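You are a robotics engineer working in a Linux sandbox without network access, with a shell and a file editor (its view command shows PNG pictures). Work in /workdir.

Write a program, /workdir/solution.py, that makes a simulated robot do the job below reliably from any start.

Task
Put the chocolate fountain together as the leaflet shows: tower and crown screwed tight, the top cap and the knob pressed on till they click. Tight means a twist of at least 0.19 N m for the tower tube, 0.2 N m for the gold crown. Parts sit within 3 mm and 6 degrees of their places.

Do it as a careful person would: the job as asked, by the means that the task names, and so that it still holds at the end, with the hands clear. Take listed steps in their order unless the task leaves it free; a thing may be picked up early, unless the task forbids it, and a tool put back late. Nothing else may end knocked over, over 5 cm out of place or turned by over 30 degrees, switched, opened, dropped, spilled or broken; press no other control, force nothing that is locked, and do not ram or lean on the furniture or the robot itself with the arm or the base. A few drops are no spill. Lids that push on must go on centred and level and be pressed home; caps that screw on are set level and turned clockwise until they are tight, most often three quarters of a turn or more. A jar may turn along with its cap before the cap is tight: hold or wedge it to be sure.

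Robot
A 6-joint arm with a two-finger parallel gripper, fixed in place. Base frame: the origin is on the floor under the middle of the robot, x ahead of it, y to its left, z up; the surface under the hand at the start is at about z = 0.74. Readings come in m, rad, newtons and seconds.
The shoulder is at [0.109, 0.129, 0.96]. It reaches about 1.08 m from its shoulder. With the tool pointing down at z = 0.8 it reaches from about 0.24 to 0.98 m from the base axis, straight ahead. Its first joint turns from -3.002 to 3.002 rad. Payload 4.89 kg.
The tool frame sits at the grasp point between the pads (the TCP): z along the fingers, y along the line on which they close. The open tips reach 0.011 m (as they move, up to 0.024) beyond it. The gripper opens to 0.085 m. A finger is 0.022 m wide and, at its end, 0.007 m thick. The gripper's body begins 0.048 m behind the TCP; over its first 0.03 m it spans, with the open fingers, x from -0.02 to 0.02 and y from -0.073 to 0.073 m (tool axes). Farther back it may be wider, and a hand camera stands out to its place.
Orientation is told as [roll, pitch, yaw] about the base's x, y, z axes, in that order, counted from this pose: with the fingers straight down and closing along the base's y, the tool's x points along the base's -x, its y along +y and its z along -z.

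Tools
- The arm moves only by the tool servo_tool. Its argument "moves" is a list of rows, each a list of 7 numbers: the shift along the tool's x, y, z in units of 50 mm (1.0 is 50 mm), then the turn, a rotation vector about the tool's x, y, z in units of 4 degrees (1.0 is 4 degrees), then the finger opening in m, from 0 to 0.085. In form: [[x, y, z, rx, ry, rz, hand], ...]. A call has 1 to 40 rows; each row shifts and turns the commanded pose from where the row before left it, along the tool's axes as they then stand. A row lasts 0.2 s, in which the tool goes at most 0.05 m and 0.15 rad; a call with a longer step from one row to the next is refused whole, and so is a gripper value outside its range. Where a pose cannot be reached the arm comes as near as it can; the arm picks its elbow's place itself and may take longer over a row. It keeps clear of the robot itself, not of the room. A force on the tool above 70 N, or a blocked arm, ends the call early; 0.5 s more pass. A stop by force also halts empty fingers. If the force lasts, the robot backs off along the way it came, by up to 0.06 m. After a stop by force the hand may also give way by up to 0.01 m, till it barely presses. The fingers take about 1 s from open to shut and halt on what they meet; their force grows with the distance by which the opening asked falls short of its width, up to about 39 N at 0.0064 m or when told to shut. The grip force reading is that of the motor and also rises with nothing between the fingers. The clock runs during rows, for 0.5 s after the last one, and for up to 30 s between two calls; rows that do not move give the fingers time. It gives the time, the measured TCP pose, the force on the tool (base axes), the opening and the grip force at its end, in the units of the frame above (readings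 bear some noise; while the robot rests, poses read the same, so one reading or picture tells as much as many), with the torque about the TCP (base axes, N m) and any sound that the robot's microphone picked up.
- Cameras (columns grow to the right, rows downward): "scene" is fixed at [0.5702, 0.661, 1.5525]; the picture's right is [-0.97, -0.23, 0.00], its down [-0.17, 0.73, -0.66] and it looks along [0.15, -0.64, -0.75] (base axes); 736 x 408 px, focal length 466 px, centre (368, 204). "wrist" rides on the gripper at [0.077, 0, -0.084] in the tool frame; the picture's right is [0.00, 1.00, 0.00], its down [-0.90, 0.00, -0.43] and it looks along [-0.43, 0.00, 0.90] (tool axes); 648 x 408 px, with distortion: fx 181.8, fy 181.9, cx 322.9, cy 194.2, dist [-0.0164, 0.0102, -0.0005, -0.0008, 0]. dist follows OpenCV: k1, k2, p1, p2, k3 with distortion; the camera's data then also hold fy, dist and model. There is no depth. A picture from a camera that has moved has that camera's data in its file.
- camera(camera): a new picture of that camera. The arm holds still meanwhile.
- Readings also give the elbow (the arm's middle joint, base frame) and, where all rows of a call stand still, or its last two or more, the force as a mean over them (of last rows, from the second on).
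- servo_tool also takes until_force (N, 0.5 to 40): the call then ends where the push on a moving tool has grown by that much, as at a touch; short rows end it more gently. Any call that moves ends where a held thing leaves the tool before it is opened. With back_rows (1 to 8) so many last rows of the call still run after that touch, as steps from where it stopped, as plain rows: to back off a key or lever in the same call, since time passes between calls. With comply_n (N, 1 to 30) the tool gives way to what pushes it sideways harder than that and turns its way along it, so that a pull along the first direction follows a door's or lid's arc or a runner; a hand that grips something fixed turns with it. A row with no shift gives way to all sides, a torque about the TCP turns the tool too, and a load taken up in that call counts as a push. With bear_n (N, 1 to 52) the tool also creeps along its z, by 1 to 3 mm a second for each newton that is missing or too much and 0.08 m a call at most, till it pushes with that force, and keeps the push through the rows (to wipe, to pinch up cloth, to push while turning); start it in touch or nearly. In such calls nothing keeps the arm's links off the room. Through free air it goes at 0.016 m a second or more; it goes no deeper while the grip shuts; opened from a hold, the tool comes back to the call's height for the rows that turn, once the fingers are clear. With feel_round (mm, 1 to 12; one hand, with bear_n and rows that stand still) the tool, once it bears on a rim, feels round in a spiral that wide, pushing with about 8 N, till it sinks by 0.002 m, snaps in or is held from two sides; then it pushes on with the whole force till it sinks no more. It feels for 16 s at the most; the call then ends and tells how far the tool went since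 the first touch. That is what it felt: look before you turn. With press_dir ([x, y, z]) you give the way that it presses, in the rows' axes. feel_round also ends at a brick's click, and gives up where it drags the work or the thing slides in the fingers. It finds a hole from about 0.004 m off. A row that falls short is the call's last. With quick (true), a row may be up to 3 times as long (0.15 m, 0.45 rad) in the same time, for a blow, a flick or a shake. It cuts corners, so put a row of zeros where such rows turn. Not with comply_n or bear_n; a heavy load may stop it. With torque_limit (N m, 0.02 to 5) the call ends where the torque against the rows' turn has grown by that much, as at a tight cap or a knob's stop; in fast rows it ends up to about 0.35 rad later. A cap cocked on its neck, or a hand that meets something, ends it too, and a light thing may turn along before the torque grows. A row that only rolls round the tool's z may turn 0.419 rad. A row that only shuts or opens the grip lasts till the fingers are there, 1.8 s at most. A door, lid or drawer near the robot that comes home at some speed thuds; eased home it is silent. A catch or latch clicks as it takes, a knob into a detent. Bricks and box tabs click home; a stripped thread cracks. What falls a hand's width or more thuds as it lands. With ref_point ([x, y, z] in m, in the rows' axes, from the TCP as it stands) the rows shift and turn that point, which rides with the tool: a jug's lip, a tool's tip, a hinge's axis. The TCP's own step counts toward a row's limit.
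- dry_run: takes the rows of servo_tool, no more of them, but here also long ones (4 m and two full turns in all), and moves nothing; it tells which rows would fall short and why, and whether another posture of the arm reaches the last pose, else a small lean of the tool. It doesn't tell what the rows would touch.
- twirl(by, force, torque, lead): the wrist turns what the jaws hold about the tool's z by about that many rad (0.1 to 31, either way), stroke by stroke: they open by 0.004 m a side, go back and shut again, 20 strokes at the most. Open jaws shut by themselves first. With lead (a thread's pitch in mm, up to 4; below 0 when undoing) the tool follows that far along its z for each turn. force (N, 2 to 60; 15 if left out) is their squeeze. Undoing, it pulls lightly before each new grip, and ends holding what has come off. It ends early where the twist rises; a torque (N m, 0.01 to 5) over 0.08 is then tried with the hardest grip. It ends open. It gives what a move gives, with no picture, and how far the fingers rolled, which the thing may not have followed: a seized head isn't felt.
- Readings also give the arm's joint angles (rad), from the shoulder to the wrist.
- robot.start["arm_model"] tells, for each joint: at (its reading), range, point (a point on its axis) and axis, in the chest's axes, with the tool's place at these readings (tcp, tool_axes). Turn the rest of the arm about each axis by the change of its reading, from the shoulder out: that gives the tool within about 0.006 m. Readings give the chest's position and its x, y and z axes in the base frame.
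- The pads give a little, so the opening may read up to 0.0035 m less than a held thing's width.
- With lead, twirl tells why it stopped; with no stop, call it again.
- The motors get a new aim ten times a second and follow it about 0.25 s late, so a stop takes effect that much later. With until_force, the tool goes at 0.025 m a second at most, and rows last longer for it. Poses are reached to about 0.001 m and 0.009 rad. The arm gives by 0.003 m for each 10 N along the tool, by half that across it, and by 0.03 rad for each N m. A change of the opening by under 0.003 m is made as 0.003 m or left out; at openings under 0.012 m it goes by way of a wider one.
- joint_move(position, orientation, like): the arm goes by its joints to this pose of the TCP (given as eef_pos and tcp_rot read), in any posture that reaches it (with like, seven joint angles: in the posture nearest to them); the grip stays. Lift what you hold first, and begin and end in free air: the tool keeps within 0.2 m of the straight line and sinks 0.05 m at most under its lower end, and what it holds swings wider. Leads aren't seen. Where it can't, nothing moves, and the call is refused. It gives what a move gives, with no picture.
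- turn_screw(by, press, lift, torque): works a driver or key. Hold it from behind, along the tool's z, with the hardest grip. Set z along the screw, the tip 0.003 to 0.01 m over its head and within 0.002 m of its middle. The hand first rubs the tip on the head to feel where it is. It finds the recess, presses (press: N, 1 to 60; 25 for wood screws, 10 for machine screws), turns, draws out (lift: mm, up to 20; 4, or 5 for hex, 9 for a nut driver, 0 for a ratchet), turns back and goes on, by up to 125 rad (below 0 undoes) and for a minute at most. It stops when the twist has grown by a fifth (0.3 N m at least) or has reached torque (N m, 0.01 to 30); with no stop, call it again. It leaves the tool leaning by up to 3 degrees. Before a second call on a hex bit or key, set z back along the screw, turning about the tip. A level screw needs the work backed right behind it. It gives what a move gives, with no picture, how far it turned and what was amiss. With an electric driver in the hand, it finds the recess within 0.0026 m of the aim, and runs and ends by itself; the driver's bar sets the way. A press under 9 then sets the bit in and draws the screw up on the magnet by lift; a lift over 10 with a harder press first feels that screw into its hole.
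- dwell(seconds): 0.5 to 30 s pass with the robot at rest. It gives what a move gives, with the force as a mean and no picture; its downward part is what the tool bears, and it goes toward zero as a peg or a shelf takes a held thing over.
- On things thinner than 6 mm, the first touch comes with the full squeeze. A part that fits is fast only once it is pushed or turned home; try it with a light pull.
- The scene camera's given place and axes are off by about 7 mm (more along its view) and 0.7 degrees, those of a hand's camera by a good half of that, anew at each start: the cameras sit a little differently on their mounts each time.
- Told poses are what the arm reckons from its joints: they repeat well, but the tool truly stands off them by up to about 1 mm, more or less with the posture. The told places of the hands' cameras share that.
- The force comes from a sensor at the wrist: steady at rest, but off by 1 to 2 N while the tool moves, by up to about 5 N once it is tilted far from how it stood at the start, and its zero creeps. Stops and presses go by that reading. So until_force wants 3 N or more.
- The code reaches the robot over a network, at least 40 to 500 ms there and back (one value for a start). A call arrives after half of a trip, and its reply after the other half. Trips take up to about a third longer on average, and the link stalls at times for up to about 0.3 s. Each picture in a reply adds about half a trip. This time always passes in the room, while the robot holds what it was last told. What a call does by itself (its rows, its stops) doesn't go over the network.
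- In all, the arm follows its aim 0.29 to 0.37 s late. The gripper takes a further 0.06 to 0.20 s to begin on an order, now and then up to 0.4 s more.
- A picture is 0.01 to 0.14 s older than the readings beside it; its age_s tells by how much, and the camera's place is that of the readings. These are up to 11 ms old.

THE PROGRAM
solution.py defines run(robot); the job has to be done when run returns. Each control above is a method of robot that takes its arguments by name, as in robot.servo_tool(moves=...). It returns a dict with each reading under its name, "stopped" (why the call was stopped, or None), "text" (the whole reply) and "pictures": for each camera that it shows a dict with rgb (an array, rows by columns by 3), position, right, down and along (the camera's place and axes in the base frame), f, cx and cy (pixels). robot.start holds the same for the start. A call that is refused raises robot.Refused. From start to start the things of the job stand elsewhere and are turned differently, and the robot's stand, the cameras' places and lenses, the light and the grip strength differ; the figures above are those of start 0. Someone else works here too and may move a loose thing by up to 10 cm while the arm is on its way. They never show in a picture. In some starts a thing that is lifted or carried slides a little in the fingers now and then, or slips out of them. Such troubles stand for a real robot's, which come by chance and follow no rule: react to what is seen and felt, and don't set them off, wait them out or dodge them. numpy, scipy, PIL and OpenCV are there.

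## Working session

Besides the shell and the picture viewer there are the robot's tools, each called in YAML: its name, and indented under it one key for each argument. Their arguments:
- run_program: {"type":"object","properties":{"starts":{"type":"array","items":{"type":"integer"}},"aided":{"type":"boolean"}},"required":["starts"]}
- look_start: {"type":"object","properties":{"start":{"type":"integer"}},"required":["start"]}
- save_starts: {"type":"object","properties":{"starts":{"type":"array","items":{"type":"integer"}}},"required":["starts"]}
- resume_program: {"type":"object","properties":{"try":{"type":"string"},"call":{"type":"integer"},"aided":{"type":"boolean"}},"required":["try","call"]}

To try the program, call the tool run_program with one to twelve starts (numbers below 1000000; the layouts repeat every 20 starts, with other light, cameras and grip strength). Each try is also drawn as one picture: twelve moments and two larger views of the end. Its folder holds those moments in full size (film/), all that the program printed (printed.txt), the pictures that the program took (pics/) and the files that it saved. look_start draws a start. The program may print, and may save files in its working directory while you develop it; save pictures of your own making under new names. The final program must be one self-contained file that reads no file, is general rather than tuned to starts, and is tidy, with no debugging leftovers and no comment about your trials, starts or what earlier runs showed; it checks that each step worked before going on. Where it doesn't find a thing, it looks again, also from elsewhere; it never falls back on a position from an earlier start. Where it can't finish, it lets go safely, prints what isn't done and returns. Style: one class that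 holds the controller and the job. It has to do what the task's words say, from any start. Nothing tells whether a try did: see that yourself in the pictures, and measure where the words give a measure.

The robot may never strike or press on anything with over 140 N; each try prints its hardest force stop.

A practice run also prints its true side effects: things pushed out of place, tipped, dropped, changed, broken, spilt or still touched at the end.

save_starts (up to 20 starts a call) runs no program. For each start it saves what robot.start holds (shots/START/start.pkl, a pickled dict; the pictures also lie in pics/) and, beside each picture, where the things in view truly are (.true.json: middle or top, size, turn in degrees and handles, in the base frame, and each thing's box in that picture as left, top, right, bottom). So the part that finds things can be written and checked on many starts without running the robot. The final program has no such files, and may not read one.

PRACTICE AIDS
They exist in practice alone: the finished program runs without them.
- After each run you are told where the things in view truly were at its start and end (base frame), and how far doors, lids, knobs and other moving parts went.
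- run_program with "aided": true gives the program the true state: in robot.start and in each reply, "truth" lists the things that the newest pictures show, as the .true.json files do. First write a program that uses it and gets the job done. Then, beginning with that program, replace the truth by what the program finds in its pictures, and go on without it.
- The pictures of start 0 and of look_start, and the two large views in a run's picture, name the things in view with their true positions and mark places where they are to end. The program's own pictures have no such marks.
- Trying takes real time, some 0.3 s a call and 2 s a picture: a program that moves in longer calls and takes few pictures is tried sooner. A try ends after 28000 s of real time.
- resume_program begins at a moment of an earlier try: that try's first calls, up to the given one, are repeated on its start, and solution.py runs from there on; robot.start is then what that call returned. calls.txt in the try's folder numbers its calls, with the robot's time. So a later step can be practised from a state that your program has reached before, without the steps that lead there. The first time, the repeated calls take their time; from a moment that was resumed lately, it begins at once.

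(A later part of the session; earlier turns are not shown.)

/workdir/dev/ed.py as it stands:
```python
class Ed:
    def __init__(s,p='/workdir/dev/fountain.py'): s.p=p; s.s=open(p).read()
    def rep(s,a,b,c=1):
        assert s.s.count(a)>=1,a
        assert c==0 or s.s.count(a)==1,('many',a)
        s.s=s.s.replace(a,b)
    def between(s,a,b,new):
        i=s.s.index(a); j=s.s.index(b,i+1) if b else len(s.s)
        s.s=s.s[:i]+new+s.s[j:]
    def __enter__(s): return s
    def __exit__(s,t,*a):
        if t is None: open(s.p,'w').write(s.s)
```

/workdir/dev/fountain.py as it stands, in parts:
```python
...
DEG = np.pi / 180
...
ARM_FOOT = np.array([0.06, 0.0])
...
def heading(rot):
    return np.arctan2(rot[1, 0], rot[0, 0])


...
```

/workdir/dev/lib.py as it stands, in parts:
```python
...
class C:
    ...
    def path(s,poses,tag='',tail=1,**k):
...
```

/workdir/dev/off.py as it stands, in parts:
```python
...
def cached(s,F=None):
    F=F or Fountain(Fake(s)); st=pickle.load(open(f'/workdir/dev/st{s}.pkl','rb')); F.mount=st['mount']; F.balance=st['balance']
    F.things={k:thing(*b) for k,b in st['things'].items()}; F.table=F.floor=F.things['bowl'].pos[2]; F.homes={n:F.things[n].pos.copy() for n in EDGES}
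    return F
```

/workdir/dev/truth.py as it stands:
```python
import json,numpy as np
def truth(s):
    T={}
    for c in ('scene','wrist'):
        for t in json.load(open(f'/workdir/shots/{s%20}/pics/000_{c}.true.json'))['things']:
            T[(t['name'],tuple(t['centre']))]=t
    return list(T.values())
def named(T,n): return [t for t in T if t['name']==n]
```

```bash
cd /workdir && sed -n 1180,1624p dev/fountain.py
```

```text
                alike = np.abs(rot[..., 1] @ axes[:, 1]) ** 8 * np.maximum(rot[..., 2] @ axes[:, 2], 0) ** 8
                costs += 4 * alike * np.exp(-np.square((pos - place) / 0.02).sum(1))
            for k, posture, cost in zip(left, q, costs.T):
                hold, side = some[k // len(SIDES)], k % len(SIDES)
                if np.isfinite(cost.min()):
                    found.append(Record(hold=hold, side=side, posture=posture, opening=openings[cost.argmin()], lift=lift,
                                        cost=cost.min() + hold.cost))
        return sorted(found, key=lambda pick: pick.cost)

    def placings(self, name, hold):
        """For each side from which a part held that way can be put on: the posture above, the fall and the cost."""
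        spec, frame = PARTS[name], self.things['control box'].rot
        rises, balls = np.linspace(spec.mouth + HOVER - spec.seat, 0, 14), hand_balls(hold.width + 0.008)
        pos, rot = self.seat(name) + frame @ SIDES @ hold.pos, frame @ SIDES @ hold.rot
        path = pos + rises[:, None, None] * UP
        gaps = np.minimum.accumulate(self.room(path, rot, balls, [name]), 0)
        needed = 0.0015 if hold.width < 0.045 and name != 'tube' else 0.004
        lowest = np.maximum((gaps > needed).sum(0) - 1, 0)
        falls, q = rises[lowest], self.inverse(path[0], rot)
        retreat = self.room(path[lowest, np.arange(len(SIDES))] - STANDOFF * rot[..., 2], rot, balls, [name])
        cost = self.strain(q, np.minimum(gaps[0], retreat), 0.012) + np.square(falls / 0.055) + (name == 'tube') * falls / 0.008
        longest = np.clip(spec.mouth - spec.seat - 0.03, 0, 0.12 if self.slack and name in RINGS else 0.06)
        return q, falls, np.where((gaps[0] > needed) & (retreat > needed) & (falls <= longest), cost, np.inf)

    def rests(self, name):
        """Poses at free spots of the table in which a part may be set down, and what each costs."""
        spec, box = PARTS[name], self.things['control box']
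        form, places = SHAPES[spec.kind], self.grid(box.pos, (0.12, 0.42), 0.015, box.rot)
        heights = self.ground(places[:, None] + np.array(around(form.section[:, 0].max() + 0.005, 0)), BOARDS)
        places = np.c_[places[:, :2], heights.max(1)][np.ptp(heights, axis=1) < 0.002]
        obstacles = [body for other, body in self.things.items() if other != name and other not in BOARDS]
        room = np.min([distance(body, places + height * UP) for body in obstacles for height in (0.01, 0.08)], 0)
        merit, spots = np.minimum(room, 0.1) - 0.1 * np.linalg.norm(places - self.shoulder, axis=1), []
        for _ in range(6):
            spots.append(places[merit.argmax()])
            merit[np.linalg.norm(places - spots[-1], axis=1) < 0.06] = -1
        tilts = [(0, 0)] + ([] if 'tier' in name else [(-50, 1), (50, 1)] if name == 'cap' else [(-90, 4), (90, 4)])
        turns = np.concatenate([SIDES[::3] @ about('y', tilt * DEG) for tilt, _ in tilts])
        costs = np.tile(np.repeat([cost for _, cost in tilts], len(SIDES[::3])), len(spots))
        pos, rot = self.resting(spec.kind, np.array(spots), turns)
        points = pos[:, None] + form.skin @ rot.transpose(0, 2, 1)
        clear = np.min([distance(body, points).min(1) for body in obstacles], 0) > 0.015
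        return Record(pos=pos[clear], rot=rot[clear], costs=costs[clear])

    def parkings(self, name, hold, rests):
        """For each of the rests: the posture above it with a part held that way, no fall, and the cost."""
        pos, rot = rests.pos + rests.rot @ hold.pos, rests.rot @ hold.rot
        path = np.array([pos + STANDOFF * UP, pos, pos - STANDOFF * rot[..., 2]])
        gaps, q = self.room(path, rot, hand_balls(hold.width + 0.011), [name]).min(0), self.inverse(path[0], rot)
        return q, np.zeros(len(q)), np.where(gaps > 0.002, rests.costs + self.strain(q, gaps, 0.012), np.inf)

    def destination(self, name, pick, rests=None):
        """The best way to put a part on, or down on one of the rests, after that pick; None if there is none."""
        hold = pick.hold
        if not hasattr(hold, 'options'):
            hold.options = self.parkings(name, hold, rests) if rests else self.placings(name, hold)
        postures, falls, costs = hold.options
        costs = costs + 0.1 * np.nan_to_num(np.abs(postures - pick.posture).sum(1))
        if name == 'auger' and not rests:
            costs[(np.arange(len(SIDES)) - pick.side) % (len(SIDES) // 4) > 0] = np.inf
        if not np.isfinite(costs).any():
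            return None
        best = costs.argmin()
        return Record(**dict(vars(pick), cost=pick.cost + costs[best], above=postures[best], fall=falls[best], parks=bool(rests)))

    def options(self, name, awkward, parks):
        """Ways to pick a part up and put it on, or with parks to set it down elsewhere; the cheapest first."""
        holds = list(self.holds(name, awkward))
        if parks and not any(np.isfinite(self.placings(name, hold)[2]).any() for hold in holds):
            return []
        rests, found = self.rests(name) if parks else None, []
        for pick in self.picks(name, holds):
            if len(found) > 20 and pick.cost > min(plan.cost for plan in found):
                break
            found += filter(None, [self.destination(name, pick, rests)])
        return sorted(found, key=lambda plan: plan.cost)

    def plans(self, name):
        """The ways to handle a part that ask least: at once, by way of the table, after making room, or with less margin."""
        for self.slack in (0, 0.004, 0.008):
            found = self.options(name, False, False) or self.options(name, True, False) or self.options(name, True, True)
            if not found and not self.slack and self.make_room(name):
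                found = self.options(name, True, False) or self.options(name, True, True)
            if found:
                return found
        raise Unfinished(f'the {name} is out of reach')

    # ------------------------------------------------------------------ making room

    def group(self, name):
        """The names of the things that move with the leaflet or the bowl."""
        return BASE + self.done if name == 'bowl' else [name]

    def displace(self, name, shift):
        for member in self.group(name):
            self.things[member].pos = self.things[member].pos + shift

    def slides(self, name, shift):
        """Whether the leaflet or the bowl can go along a shift without meeting anything."""
        bodies = [self.things[member] for member in self.group(name)]
        points = np.vstack([body.pos + body.shape.skin @ body.rot.T for body in self.things.values()
                            if not any(body is member for member in bodies)])
        swept = points - np.linspace(0.1, 1, 20)[:, None, None] * shift
        return all(distance(body, swept).min() > min(0.01, distance(body, points).min() - 0.002) for body in bodies)

    def pinch(self, name, shift):
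        """The TCP pose at which to take the top edge of the leaflet or the bowl for a shift; None if there is none."""
        body = self.things[name]
        frames = np.repeat(body.rot @ (SIDES if name == 'bowl' else SIDES[:1]), 2, 0)
        pos = body.pos + frames @ EDGES[name]
        rot = frames @ about('y', 28 * DEG) @ about('z', np.resize([90, -90], len(frames)) * DEG) @ DOWNWARD
        path, gaps = np.array([pos - STANDOFF * rot[..., 2], pos]), 1.0
        for share in (0, 0.5, 1):
            self.displace(name, share * shift)
            gaps = np.minimum(gaps, self.room(path + share * shift, rot, hand_balls(NIP), [name]).min(0))
            self.displace(name, -share * shift)
        cost = self.strain(self.inverse(pos, rot), gaps, 0.015) + np.abs(rot[..., 0] @ unit(shift))
        best = np.where(gaps > 0.003, cost, np.inf).argmin()
        return (pos[best], rot[best]) if gaps[best] > 0.003 else None

    def tow(self, name, goal):
        """Slides the leaflet or the bowl over the table to a place; tells whether it got there."""
        measure = self.follow_base if name == 'bowl' else self.follow_leaflet
        for _ in range(3):
            measure()
            shift = (goal - self.things[name].pos) * [1, 1, 0]
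            if np.linalg.norm(shift) < 0.012:
                return True
            pose = self.slides(name, shift) and self.pinch(name, shift)
            if not pose or not self.travel(self.inverse(pose[0] - STANDOFF * pose[1][:, 2], pose[1]), NIP):
                break
            if self.move(*pose, until_force=5):
                self.grip(0)
                if 0.0015 < self.width < 0.012:
                    self.move(self.pos + shift, until_force=35)
                    self.displace(name, (self.pos - pose[0]) * [1, 1, 0])
            self.note('TOW %s by %s of %s w %.4f F %s' % (name, (self.pos - pose[0]).round(3), shift.round(3), self.width, self.force))
            self.grip(NIP)
            self.move(self.pos - STANDOFF * self.rot[:, 2], step=0.02)
        return False

    def helps(self, name, goals):
        """Whether a part could be put on with the leaflet or the bowl at other places."""
        shifts = {other: goal - self.things[other].pos for other, goal in goals.items()}
        possible = True
        for other, shift in shifts.items():
            possible = possible and (shift[2] > 1 or self.slides(other, shift) and self.pinch(other, shift))
            self.displace(other, shift)
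        possible = possible and self.options(name, False, False)
        for other, shift in shifts.items():
            self.displace(other, -shift)
        return bool(possible)

    def make_room(self, name):
        """Slides the leaflet aside, or draws the base nearer, if that brings a part and its place within reach."""
        leaflet, toward = self.things['leaflet'], unit((self.shoulder - self.homes['bowl']) * [1, 1, 0])
        asides = [{'leaflet': self.homes['leaflet'] + leaflet.rot @ [x, way * y, 0]}
                  for y in (0, 0.12, 0.22, 0.32) for x in (0, -0.05) for way in (1, -1)]
        for nearer in [{}] + [{'bowl': self.homes['bowl'] + way * toward} for way in (0.04, 0.08, 0.11)]:
            if self.helps(name, {'leaflet': leaflet.pos + 2 * UP, **nearer}):
                for goals in ({**aside, **nearer} for aside in [{}] + asides):
                    if self.helps(name, goals):
                        return all(self.tow(other, goal) for other, goal in goals.items())
        return False

    def put_back(self):
        """Returns the base and the leaflet to where they stood."""
        for name, home in reversed(self.homes.items()):
            if np.linalg.norm(home - self.things[name].pos) > 0.02 and not self.tow(name, home):
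                print(f'The {name} is not back in its place.')

    # ------------------------------------------------------------------ taking and leaving

    def pick_up(self, name):
        """Takes a part that has just been measured. Returns the plan, or None if the part isn't in the hand."""
        def pose():
            turned = self.things[name].rot @ SIDES[plan.side]
            return self.things[name].pos + turned @ plan.hold.pos, turned @ plan.hold.rot

        known = self.things[name]
        if name == 'auger' and np.linalg.norm(known.pos - self.things['auger peg'].pos) < 0.008:
            known.rot = self.things['tier board'].rot.copy()
        for plan in self.plans(name)[:8]:
            pos, rot = pose()
            if self.travel(self.inverse(pos - STANDOFF * rot[:, 2], rot), plan.opening):
                break
            self.mishaps.append((pos, rot))
        else:
            return None
        self.plan = plan
        seen = self.look()
        body = self.fit(known, known.views + [seen], [0.003, 0.003, 0.003, 0.05, 0.05, 1e-4], (2, 1.5, 1.2, 1.2))
        self.note('standoff %.2f of %.2f' % (self.score(body, [seen]), known.score))
        if self.score(body, [seen]) < 0.3 * known.score:
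            self.mishaps.append((pos, rot))
            return None
        known.pos, known.rot = body.pos, known.rot if name == 'auger' and known.rot[2, 2] > 0.9999 else body.rot
        pos, rot = pose()
        self.move(pos - 0.025 * rot[:, 2], rot)
        if self.move(pos, rot, until_force=5):
            self.settle(pos, rot)
            self.grip(0)
            if abs(self.width - plan.hold.width + 0.0015) < 0.005:
                self.held = thing(known.kind, -plan.hold.pos @ plan.hold.rot, (SIDES[plan.side] @ plan.hold.rot).T)
                del self.things[name]
                if self.move(self.pos + plan.lift, step=0.02, until_force=15):
                    return plan
                self.things[name] = known
                self.move(pos, until_force=7)
            self.held = None
            self.grip(plan.opening)
        self.mishaps.append((pos, rot))
        self.move(pos - STANDOFF * rot[:, 2], step=0.02)
        return None

    def in_hand(self):
        """The held part in the base frame."""
        return thing(self.held.kind, self.pos + self.rot @ self.held.pos, self.rot @ self.held.rot)

    def measure_held(self, seen):
        """Finds how the part sits between the fingers."""
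        known = self.in_hand()
        long = known.kind in PEGS
        kept = self.fit(known, [seen], [0.001, 0.0003, 0.001, 0.01 if long else 0.004, 0.04, 0.004], (2.5, 2, 1.5, 1.2), self.rot)
        slips = np.array(list(product(np.arange(-9, 10, 1.5) * MM, np.arange(-4, 17, 2) * MM, np.arange(-24, 25, 1.5 if long else 4) * DEG)))
        pinch, twist = self.pos + 0.01 * self.rot[:, 2], turn(slips[:, 2:] * self.rot[:, 1])
        pos = pinch + twist @ (known.pos - pinch) + slips[:, :2] @ self.rot[:, ::2].T
        chances = np.exp(-np.square(slips / [0.02, 0.02, 30 * DEG]).sum(1))
        best = (self.sweep(known.kind, [seen], pos, twist @ known.rot, 0.7) * chances).argmax()
        slid = self.fit(thing(known.kind, pos[best], twist[best] @ known.rot), [seen], [0.003, 0.0003, 0.003, 0.01, 0.1, 0.004],
                        (2.5, 2, 1.5, 1.2), self.rot)
        self.note('kept %.2f %s slid %.2f x%.2f %s' % (kept.score, self.err(kept), slid.score, chances[best], self.err(slid)))
        body = slid if slid.score * chances[best] > 1.15 * kept.score else kept
        self.held = thing(body.kind, (body.pos - self.pos) @ self.rot, self.rot.T @ body.rot)

    def let_go(self, name=None):
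        """Opens the fingers and draws back; a held part is noted where it is left."""
        if self.held:
            self.things[name], self.held = self.in_hand(), None
        self.grip(self.width + 0.011)
        self.move(self.pos - STANDOFF * self.rot[:, 2], step=0.02)

    def park(self, name, plan):
        """Sets the held part down on the table."""
        if not plan.parks:
            del plan.hold.options
            plan = self.destination(name, plan, self.rests(name))
        if plan and self.travel(plan.above):
            self.measure_held(self.look())
            body = self.in_hand()
            if body.rot[2, 2] > 0.9:
                self.move(self.pos, upright(body.rot) @ self.held.rot.T)
        self.set_down(name)

    def set_down(self, name):
        """Lowers the held part till it touches and leaves it there."""
        self.move(self.pos + (self.table - self.pos[2]) * UP, step=0.02, until_force=5)
        self.let_go(name)

    def lose(self, name):
        """Notes that a part has slipped out, and where it is likely to be."""
        body, self.held = self.in_hand(), None
        self.things[name] = body
        if self.threaded(name):
            body.pos = self.seat(name)
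        else:
            pos, rot = self.resting(body.kind, middle(body)[None], (body.rot if name in PEGS else upright(body.rot))[None])
            self.things[name] = thing(body.kind, pos[0], rot[0])
        self.opening = OPEN if self.gaps(self.joints, hand_balls(OPEN), [name]) > 0.005 else 0.0
        self.send(np.zeros((5, 6)))

    # ------------------------------------------------------------------ putting on

    def lower(self, name, fall):
        """Feels the held part down onto its place; tells whether it went on."""
        spec, level = PARTS[name], upright(self.in_hand().rot)
        if name == 'auger':
            off = heading(self.things['control box'].rot.T @ level)
            level = about('z', -((off + np.pi / 4) % (np.pi / 2) - np.pi / 4)) @ level
        rot = level @ self.held.rot.T
        goal = self.seat(name) + fall * UP - rot @ self.held.pos
        self.settle(np.append(goal[:2], self.pos[2]), rot)
        for poke in POKES:
            if poke.any():
                self.move(self.pos + 0.003 * UP, rot)
                self.move(np.append(goal[:2] + poke, self.pos[2]), rot)
            for force in (7, 12):
                through = self.move(np.append(goal[:2] + poke, goal[2] - (0 if fall else 0.005)), rot, step=0.02, until_force=force)
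                short = self.pos[2] - goal[2]
                if short > 0.002 or poke.any() or short < -0.002: self.note(f'{name} short {short / MM:.1f} poke {(poke / MM).round(1)}')
                if through or short < 0.003:
                    return True
                if name == 'auger' and short < 0.0135:
                    return self.key(goal[2])
                if short + fall > spec.caught:
                    break
            else:
                return True
        return False

    def key(self, height):
        """Twists the auger in its socket until it sinks onto the drive, and the TCP to that height."""
        foot, rot = self.in_hand().pos, self.rot
        arm = self.pos - foot
        for angle in np.append(np.arange(7, 50, 7), -np.arange(7, 50, 7)) * DEG:
            pos, axes = foot + about('z', angle) @ arm, about('z', angle) @ rot
            if self.room(pos + 0.002 * UP, axes, hand_balls(self.width)) > 0.002:
                self.move(self.pos + (pos[2] + 0.0015 - self.pos[2]) * UP)
                self.move(pos + 0.0015 * UP, axes)
                self.move(np.append(pos[:2], height - 0.003), axes, step=0.02, until_force=7)
                self.note(f'key {angle / DEG:.0f} short {(self.pos[2] - height) / MM:.1f}')
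                if self.pos[2] - height < 0.003:
                    return True
        return False

    def press(self):
        """Pushes down till something clicks; tells whether it did."""
        for force in (15, 25, 35):
            self.move(self.pos - 0.012 * UP, step=0.002, until_force=force)
            if self.clicked:
                return True
            self.move(self.pos + 0.003 * UP)
        return False

    def put_on(self, name, plan):
        """Carries the held part to its place and leaves it there; tells whether that worked."""
        for attempt in range(2):
            if not self.travel(plan.above):
                break
            seen = self.look()
            self.measure_held(seen)
            if attempt or not self.base_stands(seen):
                self.follow_base()
                del plan.hold.options
                plan = self.destination(name, plan) or plan
                if not self.travel(plan.above):
                    break
            hover, self.clicked = self.pos[2], False
            if self.lower(name, plan.fall) and (name not in PRESSED or self.press()):
                self.let_go(name)
                body = self.things[name]
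                self.things[name] = thing(body.kind, np.append(self.seat(name)[:2], body.pos[2] - plan.fall), upright(body.rot))
                return True
            self.move(np.append(self.pos[:2], hover), step=0.02)
        self.park(name, plan)
        return False

    def tighten(self, zero):
        """Turns the gripped part on in small steps while it resists; tells whether it came tight."""
        twists = []
        while self.joints[5] < 2.95 and len(twists) < 20:
            self.send(np.array([[0, 0, 0, 0, 0, 0.035]]))
            twists.append(self.torque[2] - zero)
            if twists[-1] > TIGHT or len(twists) > 3 and min(twists[-4:]) > 0.85 * TIGHT:
                self.note('twists %s' % np.round(twists, 2))
                return True
            if len(twists) > 5 and twists[-1] < 0.08:
                break
        return False

    def screw(self, name):
        """Turns a part clockwise from above; tells whether it sank along its thread and came tight."""
        body, (radius, low, _) = self.things[name], PARTS[name].grips[0]
        pos, first = body.pos + (low + finger_tip(2 * radius)) * UP, body.pos[2]
        q = self.inverse(pos + STANDOFF * UP, DOWNWARD)
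        q[5] = -2.9
        if not self.allowed(q) or not self.travel(q, 2 * radius + 0.016):
            raise Unfinished(f'the {name} is out of reach')
        rot, tight = self.forward(q).rot, False
        self.move(pos, rot, until_force=5)
        for _ in range(6):
            self.settle(pos, rot)
            self.send(np.zeros((2, 6)))
            zero = self.torque[2]
            self.grip(0)
            if abs(self.width - 2 * radius) > 0.006:
                break
            while self.joints[5] < 2.6 and not tight:
                rows = np.tile([0, 0, PITCH * 0.14 / (2 * np.pi), 0, 0, 0.14], (min(int((2.8 - self.joints[5]) / 0.14), 14), 1))
                free = self.send(rows, torque_limit=0.1) and self.torque[2] - zero < 0.1
                tight = not free and self.tighten(zero)
            body.pos[2] += self.pos[2] - pos[2]
            pos[2] = self.pos[2]
            if tight:
                break
            self.grip(2 * radius + 0.012)
            self.send(np.tile([0, 0, 0, 0, 0, (-2.9 - self.joints[5]) / 16], (16, 1)))
        self.let_go()
        self.note('screwed %s by %.1f' % (tight, (first - body.pos[2]) / MM))
        return tight

    def confirm(self, name):
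        """Looks from the side whether a part sits as low as it should; if not, notes where it is."""
        kind, goal = PARTS[name].kind, self.seat(name) - SINK.get(name, 0) * UP
        seen = self.peer(goal + SHAPES[kind].middle, 0.19, skip=PARTS, slant=50 * DEG)
        if not seen:
            return True
        rises = np.arange(-0.002, PARTS[name].mouth - PARTS[name].seat + 0.01, 0.001)
        scores = np.array([self.score(thing(kind, goal + rise * UP, self.things[name].rot), [seen]) for rise in rises])
        self.note('confirm %.2f at %.0f, high %.2f at %.0f' % (scores[:6].max(), rises[scores[:6].argmax()] / MM, scores[6:].max(), rises[6 + scores[6:].argmax()] / MM))
        high = scores[6:].max() > 1.3 * scores[:6].max() + 0.1
        self.things[name].pos = goal + high * rises[scores.argmax()] * UP
        return not high

    def assemble(self, name):
        """Puts one part on, trying again where something goes wrong."""
        self.mishaps = []
        for _ in range(8):
            try:
                self.slack = 0.0
                if name == 'knob':
                    self.find_pin()
                self.locate(name)
                on = self.threaded(name) and name not in PRESSED and self.things[name].pos[2] < self.seat(name)[2] + 0.003
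                if not on:
                    plan = self.pick_up(name)
                    if plan and plan.parks:
                        self.park(name, plan)
                    elif plan:
                        on = self.put_on(name, plan)
                if on and (name not in SCREWED or self.screw(name)) and self.confirm(name):
                    self.done.append(name)
                    return
            except Slipped:
                self.lose(name)
        raise Unfinished(f'the {name} would not go on')

    def work(self):
        """The whole job."""
        try:
            self.survey()
            for name in PARTS:
                self.assemble(name)
        except (Unfinished, self.robot.Refused) as reason:
            print(f'Stopped: {reason}. Not done: ' + ', '.join(name for name in PARTS if name not in self.done) + '.')
            if self.held:
                self.set_down(self.held.kind)
        self.slack = 0.0
        self.put_back()
        if self.done:
            self.peer(self.seat('large tier'), 0.38, skip=self.things)


def run(robot):
    Fountain(robot).work()
```

```bash
cd /workdir && cat solution.py | head -80; cp solution.py /tmp/probe_last.py; cat dev/stub.py; cat dev/mix.py; cat dev/build.py
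```

```text
import sys; sys.path.insert(0,'/workdir/dev')
from harness import *
def run(robot):
    F=Dev(robot); F.load(); F.opening=0.0; F.things={k:F.things[k] for k in BASE+['leaflet']}; F.things['tube']=thing('tube',F.seat('tube'))
    F.move(F.pos+0.1*UP)
    tip=np.array([0.846,-0.2545,0.98]); v=tip-F.shoulder; R=np.hypot(*v[:2]); a=np.arctan2(v[1],v[0])
    def solve(q1,r,z,pitch,q5):
        b=z-0.96; q3=np.arccos((r*r+b*b-UPPER_ARM**2-FOREARM**2)/(2*UPPER_ARM*FOREARM))
        q2=np.arctan2(r,b)-np.arctan2(FOREARM*np.sin(q3),UPPER_ARM+FOREARM*np.cos(q3)); return np.array([q1,q2,q3,q2+q3-pitch,q5,0])
    def probe(lat,dr,pitch,q5,z0):
        q1=a-np.arcsin(lat/R); r=np.sqrt(R*R-lat*lat)-dr
        mk=lambda z:solve(q1,r,z,pitch,q5)
        if not F.travel(mk(z0+0.03)): print('no'); return
        for z in np.arange(z0,z0-0.09,-0.004):
            p=F.forward(mk(z)); F.move(p.pos,p.rot)
            T=[l for l in F.reply['text'].split('\n') if 'leant' in l]
            if T or F.reply['stopped'] or np.linalg.norm(F.force)>8:
                arm=F.forward(F.joints); B=hand_balls(0.05); C=np.vstack([arm.centres,arm.pos+B[:,:3]@arm.rot.T]); r_=np.append(arm.radii,B[:,3])
                g=np.minimum(distance(thing('tube',F.seat('tube')-0.006*UP),C),np.linalg.norm(C-tip,axis=1)-0.003)-r_; print(lat,dr,pitch,q5,'gap',(g.min()*1e3).round(),g.argmin(),len(arm.radii),T,F.force); break
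        else: print(lat,dr,'free')
        p=F.forward(mk(z0+0.03)); F.move(p.pos,p.rot)
    for c in ((0.134,-0.04,-0.6,1.57,1.08),(0.134,0.0,-0.6,1.57,1.08),(0.134,0.04,-0.6,1.57,1.06),(0.17,0.0,-0.6,1.57,1.06),(0.134,0.1,0,0.6,1.07),(0.1,0.1,0,0.6,1.07),(0.19,0.1,0,0.5,1.05),(0.134,0.14,0,0.6,1.07)): probe(*c)
import sys; sys.path.insert(0,'/workdir/dev')
from harness import run
# offline planning on robot geometry of layout i with parts of layout j
import sys; sys.path.insert(0,'/workdir/dev')
from off import *
def mixed(i,j):
    F=cached(i); G=cached(j); a=F.things['control box']; b=G.things['control box']; R=a.rot@b.rot.T
    for k,t in G.things.items():
        if k not in BASE: F.things[k]=thing(t.kind,a.pos+R@(t.pos-b.pos),R@t.rot)
    F.homes={n:F.things[n].pos.copy() for n in EDGES}
    return F
def plan_all(F,verbose=False):
    out=[]
    def tow(n,g): s=g-F.things[n].pos; out.append('TOW %s %s'%(n,s.round(2))); F.displace(n,s); return True
    F.tow=tow
    for n,sp in PARTS.items():
        far=np.linalg.norm(middle(F.things[n])[:2]-ARM_FOOT); t=time.time()
        try:
            P=F.plans(n); p=P[0]
            if verbose or p.parks or F.slack or p.fall>0.03 or p.cost>6 or len(P)<5:
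                out.append('%s(%.2f) %d/%.0f/%.0f c%.1f n%d'%(n,far,round(p.hold.lean/DEG),(p.opening-p.hold.width)*1e3,p.fall*1e3,p.cost,len(P))+(' PARK' if p.parks else '')+(' SLACK%g'%F.slack if F.slack else ''))
        except Unfinished: out.append('%s(%.2f) NONE'%(n,far))
        if time.time()-t>15: out.append('[%.0fs]'%(time.time()-t))
        F.slack=0; F.things[n]=thing(sp.kind,F.seat(n)-SINK.get(n,0)*UP); F.done.append(n)
    for n,h in reversed(F.homes.items()):
        s=h-F.things[n].pos
        if np.linalg.norm(s)>0.02: out.append('back %s %s'%(n,bool(F.slides(n,s) and F.pinch(n,s)))); F.displace(n,s)
    return ' | '.join(out)
if __name__=='__main__':
    for w in sys.argv[1:]:
        i,j=map(int,w.split(',')); t=time.time(); print(w,plan_all(mixed(i,j),len(sys.argv)==2),'(%.0f)'%(time.time()-t),flush=True)
import re,sys
out=[]
for l in open('/workdir/dev/fountain.py'):
    t=l.strip()
    if t.startswith('self.note(') or re.match(r'if .*: self\.note\(',t) or t in('self.plan = plan',"self.tag = 'box'") or t.endswith('#dev'): continue
    out.append(l)
s=''.join(out); assert 'self.note' not in s and 'self.err' not in s
compile(s,'solution.py','exec'); open('/workdir/solution.py','w').write(s); print(len(out),'lines; longest',max(map(len,out)))
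```

```bash
cd /workdir && cat dev/harness.py; cat dev/scan.py; ls runs | tail -20
```

```text
import sys,pickle,time,traceback; sys.path.insert(0,'/workdir/dev')
from fountain import *
KIND={'auger':'auger','tower tube':'tube','pierced guard ring':'guard','large fountain tier':'large tier','middle fountain tier':'middle tier','small fountain tier':'small tier','black spacer':'spacer','gold crown':'crown','white top cap':'cap','red knob':'knob'}
SKIP=('time_s','eef_pos','tcp_rot','contact_force','torque','gripper_width','gripper_force','joint angles','elbow','chest position','chest axes',"joints allow a turn about the tool's z of")
class Dev(Fountain):
    n=0; verbose=False; truth=None; tag='survey'; calls=0
    def read(s,reply):
        super().read(reply); s.calls+=1
        if reply.get('truth'): s.truth=reply['truth']
        if s.verbose or (reply.get('stopped') and 'as much as was asked' not in reply['stopped'] and 'amount asked' not in reply['stopped']) or 'heard' in reply.get('text','') or 'leant' in reply.get('text','') or 'out of reach' in reply.get('text',''): s.show('>')
    def note(s,t):
        with open('log.txt','a') as f: f.write('%4.0f %s\n'%(s.reply['time_s'],t))
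    def show(s,tag=''):
        o=s.reply; extra=[l[:110] for l in o['text'].split('\n') if l.split(':')[0] not in SKIP and not l.startswith(('hardest','stops so'))]+([str(s.joints)] if 'leant' in o['text'] else [])
        s.note('%s %s p%s F%s w%s %s'%(tag,s.tag,o['eef_pos'],o['contact_force'],o['gripper_width'],extra))
    def err(s,b):
        T=[t for t in s.truth or [] if KIND.get(t['name'])==b.kind]
        if not T: return '?'
        t=min(T,key=lambda t:np.linalg.norm(middle(b)-t['centre']))
        return 'err %s tilt %.1f/%d'%(((middle(b)-t['centre'])*1e3).round(1),angle_between(b.rot[:,2],UP)/DEG,t['tilt'])
    def view(s,picture,on_hand):
        seen=super().view(picture,on_hand); seen.n=s.n
        pic=dict(picture); rgb=pic.pop('rgb')
        cv2.imwrite('v%03d.png'%s.n,rgb[:,:,::-1])
        pickle.dump(dict(pic=pic,on_hand=on_hand,pos=s.pos,rot=s.rot,width=s.width,joints=s.joints,truth=s.reply.get('truth'),tag=s.tag,mount=s.mount.copy(),balance=s.balance,time=s.reply['time_s'],done=list(s.done),table=s.table,
            things={k:(b.kind,b.pos,b.rot) for k,b in s.things.items()},held=s.held and (s.held.kind,s.held.pos,s.held.rot)),open('v%03d.pkl'%s.n,'wb'))
        s.n+=1
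        return seen
    def load(s):
        import os; n=int(os.getcwd().split('start')[-1])%20
        st=pickle.load(open(f'/workdir/dev/st{n}.pkl','rb')); s.mount=st['mount']; s.balance=st['balance']
        s.things={k:thing(*b) for k,b in st['things'].items()}; s.table=s.floor=s.things['bowl'].pos[2]; s.homes={n:s.things[n].pos.copy() for n in EDGES}
    def survey(s):
        super().survey(); s.note('SURVEY table %.4f mount %s '%(s.table,(s.mount*1e3).round(1))+'; '.join('%s %.2f %s'%(n,s.things[n].merit,s.err(s.things[n])) for n in PARTS))
    def inspect(s,name,guess):
        s.tag='locate '+name; b=super().inspect(name,guess)
        s.note('%s v%d inspect S%.2f trust %.2f %s'%(name.upper(),s.n-1,b.score,b.trust,s.err(b))); return b
    def pick_up(s,name):
        s.tag='pick '+name; s.plan=None; p=super().pick_up(name); q=s.plan
        s.note(('picked' if p else 'NOT PICKED')+(' lean %.0f w %.4f fall %.0f c%.1f%s slack %g'%(q.hold.lean/DEG,s.width,q.fall*1e3,q.cost,' PARKS'*q.parks,s.slack) if q else '')); s.tag='carry '+name; return p
    def put_on(s,name,plan):
        r=super().put_on(name,plan)
        if not r: s.note('NOT PUT ON')
        return r
    def park(s,name,plan):
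        s.note('PARK '+name); super().park(name,plan)
    def lose(s,name):
        s.note('SLIPPED %s at %s'%(name,((middle(s.in_hand())-s.things['bowl'].pos)@s.things['control box'].rot*1e3).round())); print('slipped',name); super().lose(name)
    def confirm(s,name):
        s.tag='confirm '+name; r=super().confirm(name)
        if not r: s.note('NOT CONFIRMED')
        return r
    def travel(s,goal,opening=None):
        r=super().travel(goal,opening)
        if not r: s.note('TRAVEL FAILED '+s.tag)
        return r
def run(robot):
    F=Dev(robot)
    try: F.work()
    except Exception: F.note(traceback.format_exc()); print(traceback.format_exc()[-400:])
    print('done',len(F.done),'t',F.reply['time_s'])
import sys,re,glob
for d in sorted(sum((glob.glob('/workdir/runs/'+p+'*') for p in sys.argv[1:]),[])):
    print('==',d.split('/')[-1]); cur=''
    for l in open(d+'/log.txt'):
        l=l.rstrip(); t=l[5:]
        m=re.match(r'([A-Z ]+) v\d+ inspect S(\S+) trust (\S+) err \[(.*)\]',t)
        if m:
            cur=m[1].lower(); e=max(abs(float(x)) for x in m[4].split())
            if (float(m[3])>=1 and e>1.5) or (float(m[3])<1.2 and e<4): print(l)
            continue
        m=re.match(r'standoff (\S+) of (\S+)',t)
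        if m:
            if float(m[1])<0.5*float(m[2]): print(l,cur)
            continue
        m=re.match(r'picked lean (\S+) w \S+ fall (\S+) c(\S+)( PARKS)? slack (\S+)',t)
        if m:
            if float(m[2])>30 or float(m[3])>6 or m[4] or float(m[5]): print(l,cur)
            continue
        m=re.match(r'kept (\S+) err \[(.*?)\] tilt (\S+)/(\d+) slid (\S+) x(\S+) err \[(.*?)\] tilt (\S+)/',t)
        if m:
            slid=float(m[5])*float(m[6])>1.15*float(m[1]); e=max(abs(float(x)) for x in m[7 if slid else 2].split())
            if e>1.6 or slid or abs(float(m[8 if slid else 3])-float(m[4]))>3: print(l,cur)
            continue
        m=re.match(r'bowl (\S+) n (\d+) moved \[(.*)\]',t)
        if m:
            if int(m[2])>=60 and (float(m[1])<0.25 or max(abs(float(x)) for x in m[3].split()[:2])>2): print(l,cur)
            continue
        m=re.match(r'confirm (\S+) at (\S+), high (\S+)',t)
        if m:
            if float(m[3])>1.15*float(m[1]) or float(m[1])<0.15: print(l,cur)
            continue
        m=re.match(r'screwed True by (\S+)',t)
        if m:
            if not 4<float(m[1])<6.5: print(l,cur)
            continue
        m=re.match(r'twists \[(.*)\]',t)
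        if m:
            if not 0.26<float(m[1].split()[-1])<0.4: print(l,cur)
            continue
        m=re.match(r'pin (\S+)',t)
        if m:
            if float(m[1])<0.45: print(l)
            continue
        if t.startswith('SURVEY'):
            for p in t.split('; '):
                m=re.search(r'([a-z ]+) (\d\.\d\d) err \[(.*)\]',p)
                if m and max(abs(float(x)) for x in m[3].split())>4: print('  survey',m[1],m[2],m[3])
            continue
        if t.startswith('scene bowl') or ('heard' in t and 'snap' in t) or re.match(r'key \S+ short',t): continue
        print(l[:170])
028_start50
028_start52
028_start53
028_start54
028_start55
028_start56
028_start57
028_start58
029_start11
030_start11
031_start11
031_start31
032_start0
033_start11
033_start51
034_start11
035_start51
036_start11
037_start51
038_start51
```

```bash
cd /workdir && cp dev/stub.py solution.py && cp dev/fountain.py dev/fountain_v2.py && PYTHONPATH=dev python3 - <<'E'
from ed import Ed
with Ed() as e:
    e.rep("""        balls += [(wrist + 0.02 * (wrist - elbow) + 0.02 * left, 0.074), (wrist + 0.09 * left, 0.05), (elbow + 0.07 * left, 0.065)]
""","""        balls += [(elbow + 0.138 * left, 0.088), (elbow + 0.03 * left, 0.078)]
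        balls += [(wrist + 0.02 * (wrist - elbow) + 0.02 * left, 0.074), (wrist + 0.09 * left, 0.05)]
""")
E
time python3 dev/mix.py 11,11; head -c 600 /tmp/pairs.txt
```

```text
11,11 auger(0.81) 0/26/0 c0.3 n21 | tube(0.59) -60/16/0 c3.1 n21 | guard(0.92) -15/26/0 c1.1 n21 PARK | large tier(0.88) -30/26/0 c0.9 n161 | lower spacer(0.75) 30/26/0 c1.0 n21 | middle tier(0.68) -7/26/0 c0.8 n246 | upper spacer(0.86) -7/26/0 c0.6 n38 | TOW leaflet [ 0.02 -0.32  0.  ] | small tier(1.03) -45/26/0 c3.7 n6 | crown(0.75) 7/26/0 c0.5 n36 | cap(0.77) -7/26/0 c0.5 n102 | TOW bowl [-0.08  0.02  0.  ] | knob(0.78) 7/26/0 c1.6 n51 | [37s] | back bowl True | back leaflet True (49)
4,18 2,8 3,15 15,15 13,6 3,15 0,12 14,19 0,14 8,7 19,3 10,0 0,0 18,0 13,6 14,0 17,7 15,15 18,7 12,7 7,14 9,0 14,17 3,5 9,3 10,16 14,16 6,9 9,18 16,16 13,18 1,15 7,12 14,5 12,17 12,2 15,16 3,5 17,12 12,15 0,15 1,9 19,18 13,5 5,16 7,0 6,17 18,7 13,16 12,18 12,14 8,17 0,12 17,4 17,17 6,13 1,15 12,18 18,6 17,13 16,11 14,11 0,17 18,19 10,14 0,7 5,17 19,5 2,17 8,1 2,2 0,14 0,8 7,8 3,19 5,11 9,2 5,5 8,16 5,8 9,14 10,15 16,3 0,9 13,10 14,6 8,3 8,16 6,19 14,0
real	0m50.571s
user	0m51.714s
sys	0m2.202s
```

```bash
cd /workdir && (python3 dev/mix.py $(for i in $(seq 0 19); do [ $i != 11 ] && echo $i,$i; done) > /tmp/mix_own.txt 2>&1; cat /tmp/mix_own.txt)
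```

```text
0,0  (13)
1,1  (15)
2,2 tube(0.92) -90/26/29 c7.8 n21 (11)
3,3  (15)
4,4  (13)
5,5  (14)
6,6  (15)
7,7  (17)
8,8  (14)
9,9  (16)
10,10  (15)
12,12  (14)
13,13  (13)
14,14  (15)
15,15  (11)
16,16  (11)
17,17  (13)
18,18  (13)
19,19  (11)
```

run_program:
  starts: [71]
  aided: true

```text
start 71: the program ran to its end; ended at 943 s after 447 calls; force stops 0; side effects: none; picture: runs/039_start71/film.png
truly, at the start (base frame, m): fountain base middle [0.875, -0.253, 0.789], turned 92.0 degrees; auger middle [0.75, -0.427, 0.837], turned 89.0 degrees; pierced guard ring middle [0.873, -0.428, 0.761], turned 71.0 degrees; large fountain tier middle [0.698, -0.606, 0.762], turned -123.0 degrees; black spacer middle [0.692, -0.399, 0.756], turned 172.0 degrees; middle fountain tier middle [0.74, 0.005, 0.765], turned 91.0 degrees; black spacer middle [0.919, 0.049, 0.759], turned 78.0 degrees; small fountain tier middle [0.938, -0.533, 0.764], turned 3.0 degrees; tower tube middle [0.639, -0.113, 0.76], turned 2.0 degrees; gold crown middle [0.806, -0.095, 0.761], turned 84.0 degrees; white top cap middle [0.831, -0.014, 0.761], turned 62.0 degrees; red knob middle [0.83, 0.103, 0.749], turned -35.0 degrees; fountain leaflet middle [0.531, -0.253, 0.873], turned 94.0 degrees
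truly, at the end (base frame, m): fountain base middle [0.87, -0.242, 0.789], turned 98.0 degrees; large fountain tier middle [0.84, -0.245, 0.863], turned -93.0 degrees; middle fountain tier middle [0.841, -0.246, 0.905], turned 82.0 degrees; small fountain tier middle [0.841, -0.246, 0.947], turned 18.0 degrees; gold crown middle [0.84, -0.246, 0.977], turned -59.0 degrees; white top cap middle [0.84, -0.246, 0.997], turned 56.0 degrees; red knob middle [0.967, -0.228, 0.78], turned -125.0 degrees; fountain leaflet middle [0.532, -0.253, 0.873], turned 94.0 degrees; blue tier board middle [0.809, -0.504, 0.751], turned 89.0 degrees; blue peg board middle [0.81, -0.024, 0.752], turned 90.0 degrees
done 11 t 942.9
```

```bash
cd /workdir && python3 dev/scan.py 039
```

```text
== 039_start71
 250 picked lean -15 w 0.0509 fall 0 c0.9 PARKS slack 0 guard
 250 PARK guard
 477 FOLLOW LEAFLET 0.49 [-3.8 -0.2  3. ]
 499 TOW leaflet by [ 0.024 -0.319  0.   ] of [ 0.022 -0.319  0.   ] w 0.0032 F [ 1.9  1.3 -1.7]
 506 FOLLOW LEAFLET 0.47 [-7.  -7.4  0.3]
 747 FOLLOW BASE 0.59 [ 0.1 -0.2 -0. ]
 764 TOW bowl by [-0.072  0.022 -0.002] of [-0.076  0.025  0.   ] w 0.0064 F [17.8 -5.9 -1. ]
 783 FOLLOW BASE 0.62 [3.2 1.3 0. ]
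 842 FOLLOW BASE 0.61 [-0.1 -0.   0. ]
 854 TOW bowl by [ 0.008 -0.005 -0.002] of [ 0.069 -0.023  0.   ] w 0.0045 F [11.9 -3.6 -0.1]
 872 FOLLOW BASE 0.60 [-1.7  2.4  0. ]
 886 TOW bowl by [ 0.057 -0.019 -0.003] of [ 0.062 -0.021  0.   ] w 0.0038 F [-11.6   3.2  -2.7]
 902 FOLLOW BASE 0.60 [-0.5  6.2  0. ]
 909 FOLLOW LEAFLET 0.46 [-5.  -5.2  0.2]
 932 TOW leaflet by [-0.023  0.32   0.001] of [-0.024  0.319  0.   ] w 0.0029 F [ 1.6 -0.7 -1.6]
 939 FOLLOW LEAFLET 0.40 [ -7.9 -10.   -0.6]
```

View /workdir/runs/039_start71/film.png

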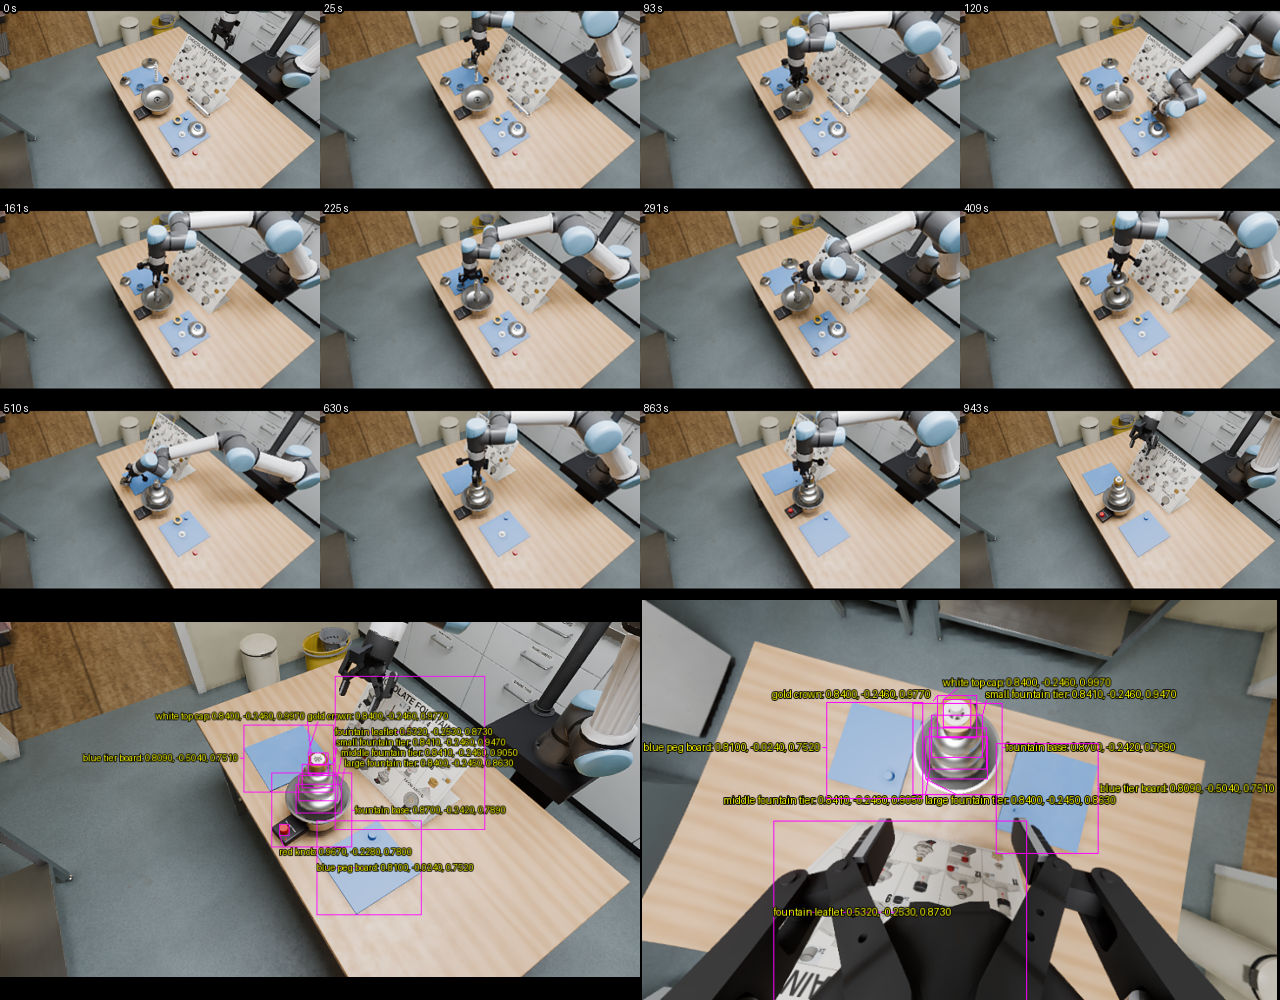

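```bash
cd /workdir && cat dev/off.py | head -40; python3 - <<'E'
import sys; sys.path.insert(0,'/workdir/dev')
from off import *
for i in range(20):
    F=cached(i); b=F.things['control box']; r=(np.append(ARM_FOOT,0)-b.pos)@b.rot; l=F.things['leaflet']
    print(i,'bowl',b.pos.round(2),'yaw %.0f'%(heading(b.rot)/DEG),'dist %.2f'%np.linalg.norm(b.pos[:2]-ARM_FOOT),'robot in base frame',r[:2].round(2),'az %.0f'%(np.arctan2(r[1],-r[0])/DEG),'leaf',((l.pos-b.pos)@b.rot).round(2)[:2],'%.0f'%(heading(b.rot.T@l.rot)/DEG),'sh %.2f'%F.shoulder[2])
E
```

```text
import sys,pickle,time; sys.path.insert(0,'/workdir/dev')
from fountain import *
import fountain
from truth import *
class Fake:
    def __init__(s,st): s.start=pickle.load(open(f'/workdir/shots/{st%20}/start.pkl','rb'))
def true_axis(s):
    b=named(truth(s),'fountain base')[0]; y=np.radians(b['yaw']+90)
    return np.array([b['centre'][0]+0.03*np.cos(y),b['centre'][1]+0.03*np.sin(y),0.74]),y
def draw(F,seen,bodies,k=2,box=None,col=(0,0,255),mask=False):
    im=np.clip(seen.rgb[:,:,::-1],0,255).astype('u1').copy()
    if mask: im[seen.free==0]=im[seen.free==0]//2+np.array([60,0,0],'u1')
    x0,y0,x1,y1=box or (0,0,im.shape[1],im.shape[0])
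    im=cv2.warpAffine(im,np.array([[k,0,-k*x0],[0,k,-k*y0]],float),(int((x1-x0)*k),int((y1-y0)*k)),flags=cv2.INTER_CUBIC)
    for b in bodies:
        P,T=F.outline(b,seen); px,vis=F.project(seen,P)
        for q in px[vis]: cv2.circle(im,(int((q.real-x0)*k*16),int((q.imag-y0)*k*16)),14,col,-1,cv2.LINE_AA,4)
    return im
def crop(F,seen,b,size=None,out=240,others=(),show=True):
    c=b.pos+b.rot@b.shape.middle; px=F.project(seen,c[None])[0][0]
    if size is None: size=2.6*b.shape.reach*seen.lens[0,0]/max(((c-F.eye(seen)[0])@F.eye(seen)[1])[2],0.03)
    return cv2.resize(draw(F,seen,[b,*others] if show else [],out/size,(px.real-size/2,px.imag-size/2,px.real+size/2,px.imag+size/2)),(out,out))
def sheet(ims,cols,out='/tmp/v/a.png'):
    ims=list(ims)
    while len(ims)%cols: ims.append(ims[0]*0)
    cv2.imwrite(out,np.vstack([np.hstack(ims[i:i+cols]) for i in range(0,len(ims),cols)]))
def label(im,t): cv2.putText(im,str(t),(3,13),0,0.45,(0,0,0),3); cv2.putText(im,str(t),(3,13),0,0.45,(0,255,0),1); return im
import glob,os
KIND={'auger':'auger','tower tube':'tube','pierced guard ring':'guard','large fountain tier':'large tier','middle fountain tier':'middle tier','small fountain tier':'small tier','black spacer':'spacer','gold crown':'crown','white top cap':'cap','red knob':'knob'}
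def rundir(s,pre='01[456]'): return sorted(glob.glob(f'/workdir/runs/{pre}_start{s}'))[-1]
def loadview(F,f,keep_mount=True):
    D=pickle.load(open(f,'rb')); F.pos,F.rot,F.width=D['pos'],D['rot'],D['width']
    if not keep_mount: F.mount=D['mount']
    v=F.view(dict(D['pic'],rgb=cv2.imread(f[:-3]+'png')[:,:,::-1]),D['on_hand']); v.tag=D['tag']; v.truth=D['truth']; v.D=D; v.n=int(f[-7:-4]); return v
def loadrun(F,d,tags=None):
    out=[]
    for f in sorted(glob.glob(d+'/v*.pkl')):
        if tags is None or pickle.load(open(f,'rb'))['tag'].split()[0] in tags: out.append(loadview(F,f))
    return out
def yawof(b): return np.degrees(np.arctan2(b.rot[1,0],b.rot[0,0]))
0 bowl [ 0.8  -0.05  0.74] yaw -0 dist 0.75 robot in base frame [-0.74  0.04] az 3 leaf [0.19 0.02] -2 sh 0.96
1 bowl [ 0.39 -0.66  0.74] yaw -41 dist 0.74 robot in base frame [-0.68  0.29] az 23 leaf [0.19 0.01] 2 sh 0.96
2 bowl [ 0.78 -0.25  0.74] yaw 3 dist 0.76 robot in base frame [-0.71  0.29] az 23 leaf [0.21 0.02] 4 sh 0.96
3 bowl [ 0.75 -0.21  0.74] yaw -4 dist 0.72 robot in base frame [-0.71  0.15] az 12 leaf [ 0.16 -0.04] 8 sh 0.96
4 bowl [ 0.35 -0.7   0.74] yaw -44 dist 0.76 robot in base frame [-0.7  0.3] az 23 leaf [ 0.19 -0.01] -3 sh 0.96
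5 bowl [ 0.49 -0.64  0.74] yaw -46 dist 0.77 robot in base frame [-0.76  0.14] az 10 leaf [ 0.17 -0.03] 2 sh 0.96
6 bowl [ 0.8  -0.1   0.74] yaw -2 dist 0.75 robot in base frame [-0.74  0.08] az 6 leaf [0.18 0.01] 2 sh 0.96
7 bowl [ 0.42 -0.64  0.74] yaw -46 dist 0.73 robot in base frame [-0.71  0.18] az 15 leaf [ 0.18 -0.04] 5 sh 0.96
8 bowl [ 0.51 -0.53  0.74] yaw -45 dist 0.69 robot in base frame [-0.69  0.05] az 4 leaf [ 0.19 -0.03] 1 sh 0.96
9 bowl [ 0.47 -0.53  0.74] yaw -44 dist 0.67 robot in base frame [-0.66  0.1 ] az 8 leaf [ 0.16 -0.05] -8 sh 0.96
10 bowl [0.64 0.36 0.74] yaw 46 dist 0.68 robot in base frame [-0.66  0.17] az 14 leaf [ 0.23 -0.1 ] -9 sh 0.96
11 bowl [ 0.85 -0.25  0.74] yaw -178 dist 0.83 robot in base frame [ 0.78 -0.27] az -161 leaf [ 0.22 -0.01] 2 sh 0.96
12 bowl [ 0.77 -0.09  0.74] yaw -2 dist 0.72 robot in base frame [-0.72  0.06] az 5 leaf [0.21 0.05] -2 sh 0.96
13 bowl [ 0.44 -0.72  0.74] yaw -49 dist 0.81 robot in base frame [-0.79  0.18] az 13 leaf [ 0.17 -0.02] -4 sh 0.96
14 bowl [ 0.51 -0.66  0.74] yaw -41 dist 0.80 robot in base frame [-0.77  0.2 ] az 14 leaf [ 0.15 -0.02] -6 sh 0.96
15 bowl [ 0.48 -0.68  0.74] yaw -44 dist 0.80 robot in base frame [-0.77  0.19] az 14 leaf [ 0.15 -0.14] 2 sh 0.96
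16 bowl [ 0.77 -0.24  0.74] yaw 0 dist 0.75 robot in base frame [-0.71  0.24] az 19 leaf [0.2 0. ] 1 sh 0.96
17 bowl [ 0.45 -0.59  0.74] yaw -46 dist 0.71 robot in base frame [-0.7   0.13] az 10 leaf [0.2  0.03] -1 sh 0.96
18 bowl [ 0.42 -0.56  0.74] yaw -45 dist 0.66 robot in base frame [-0.65  0.14] az 12 leaf [0.19 0.01] 1 sh 0.96
19 bowl [ 0.54 -0.67  0.74] yaw -44 dist 0.82 robot in base frame [-0.81  0.15] az 10 leaf [ 0.18 -0.06] -1 sh 0.96
```

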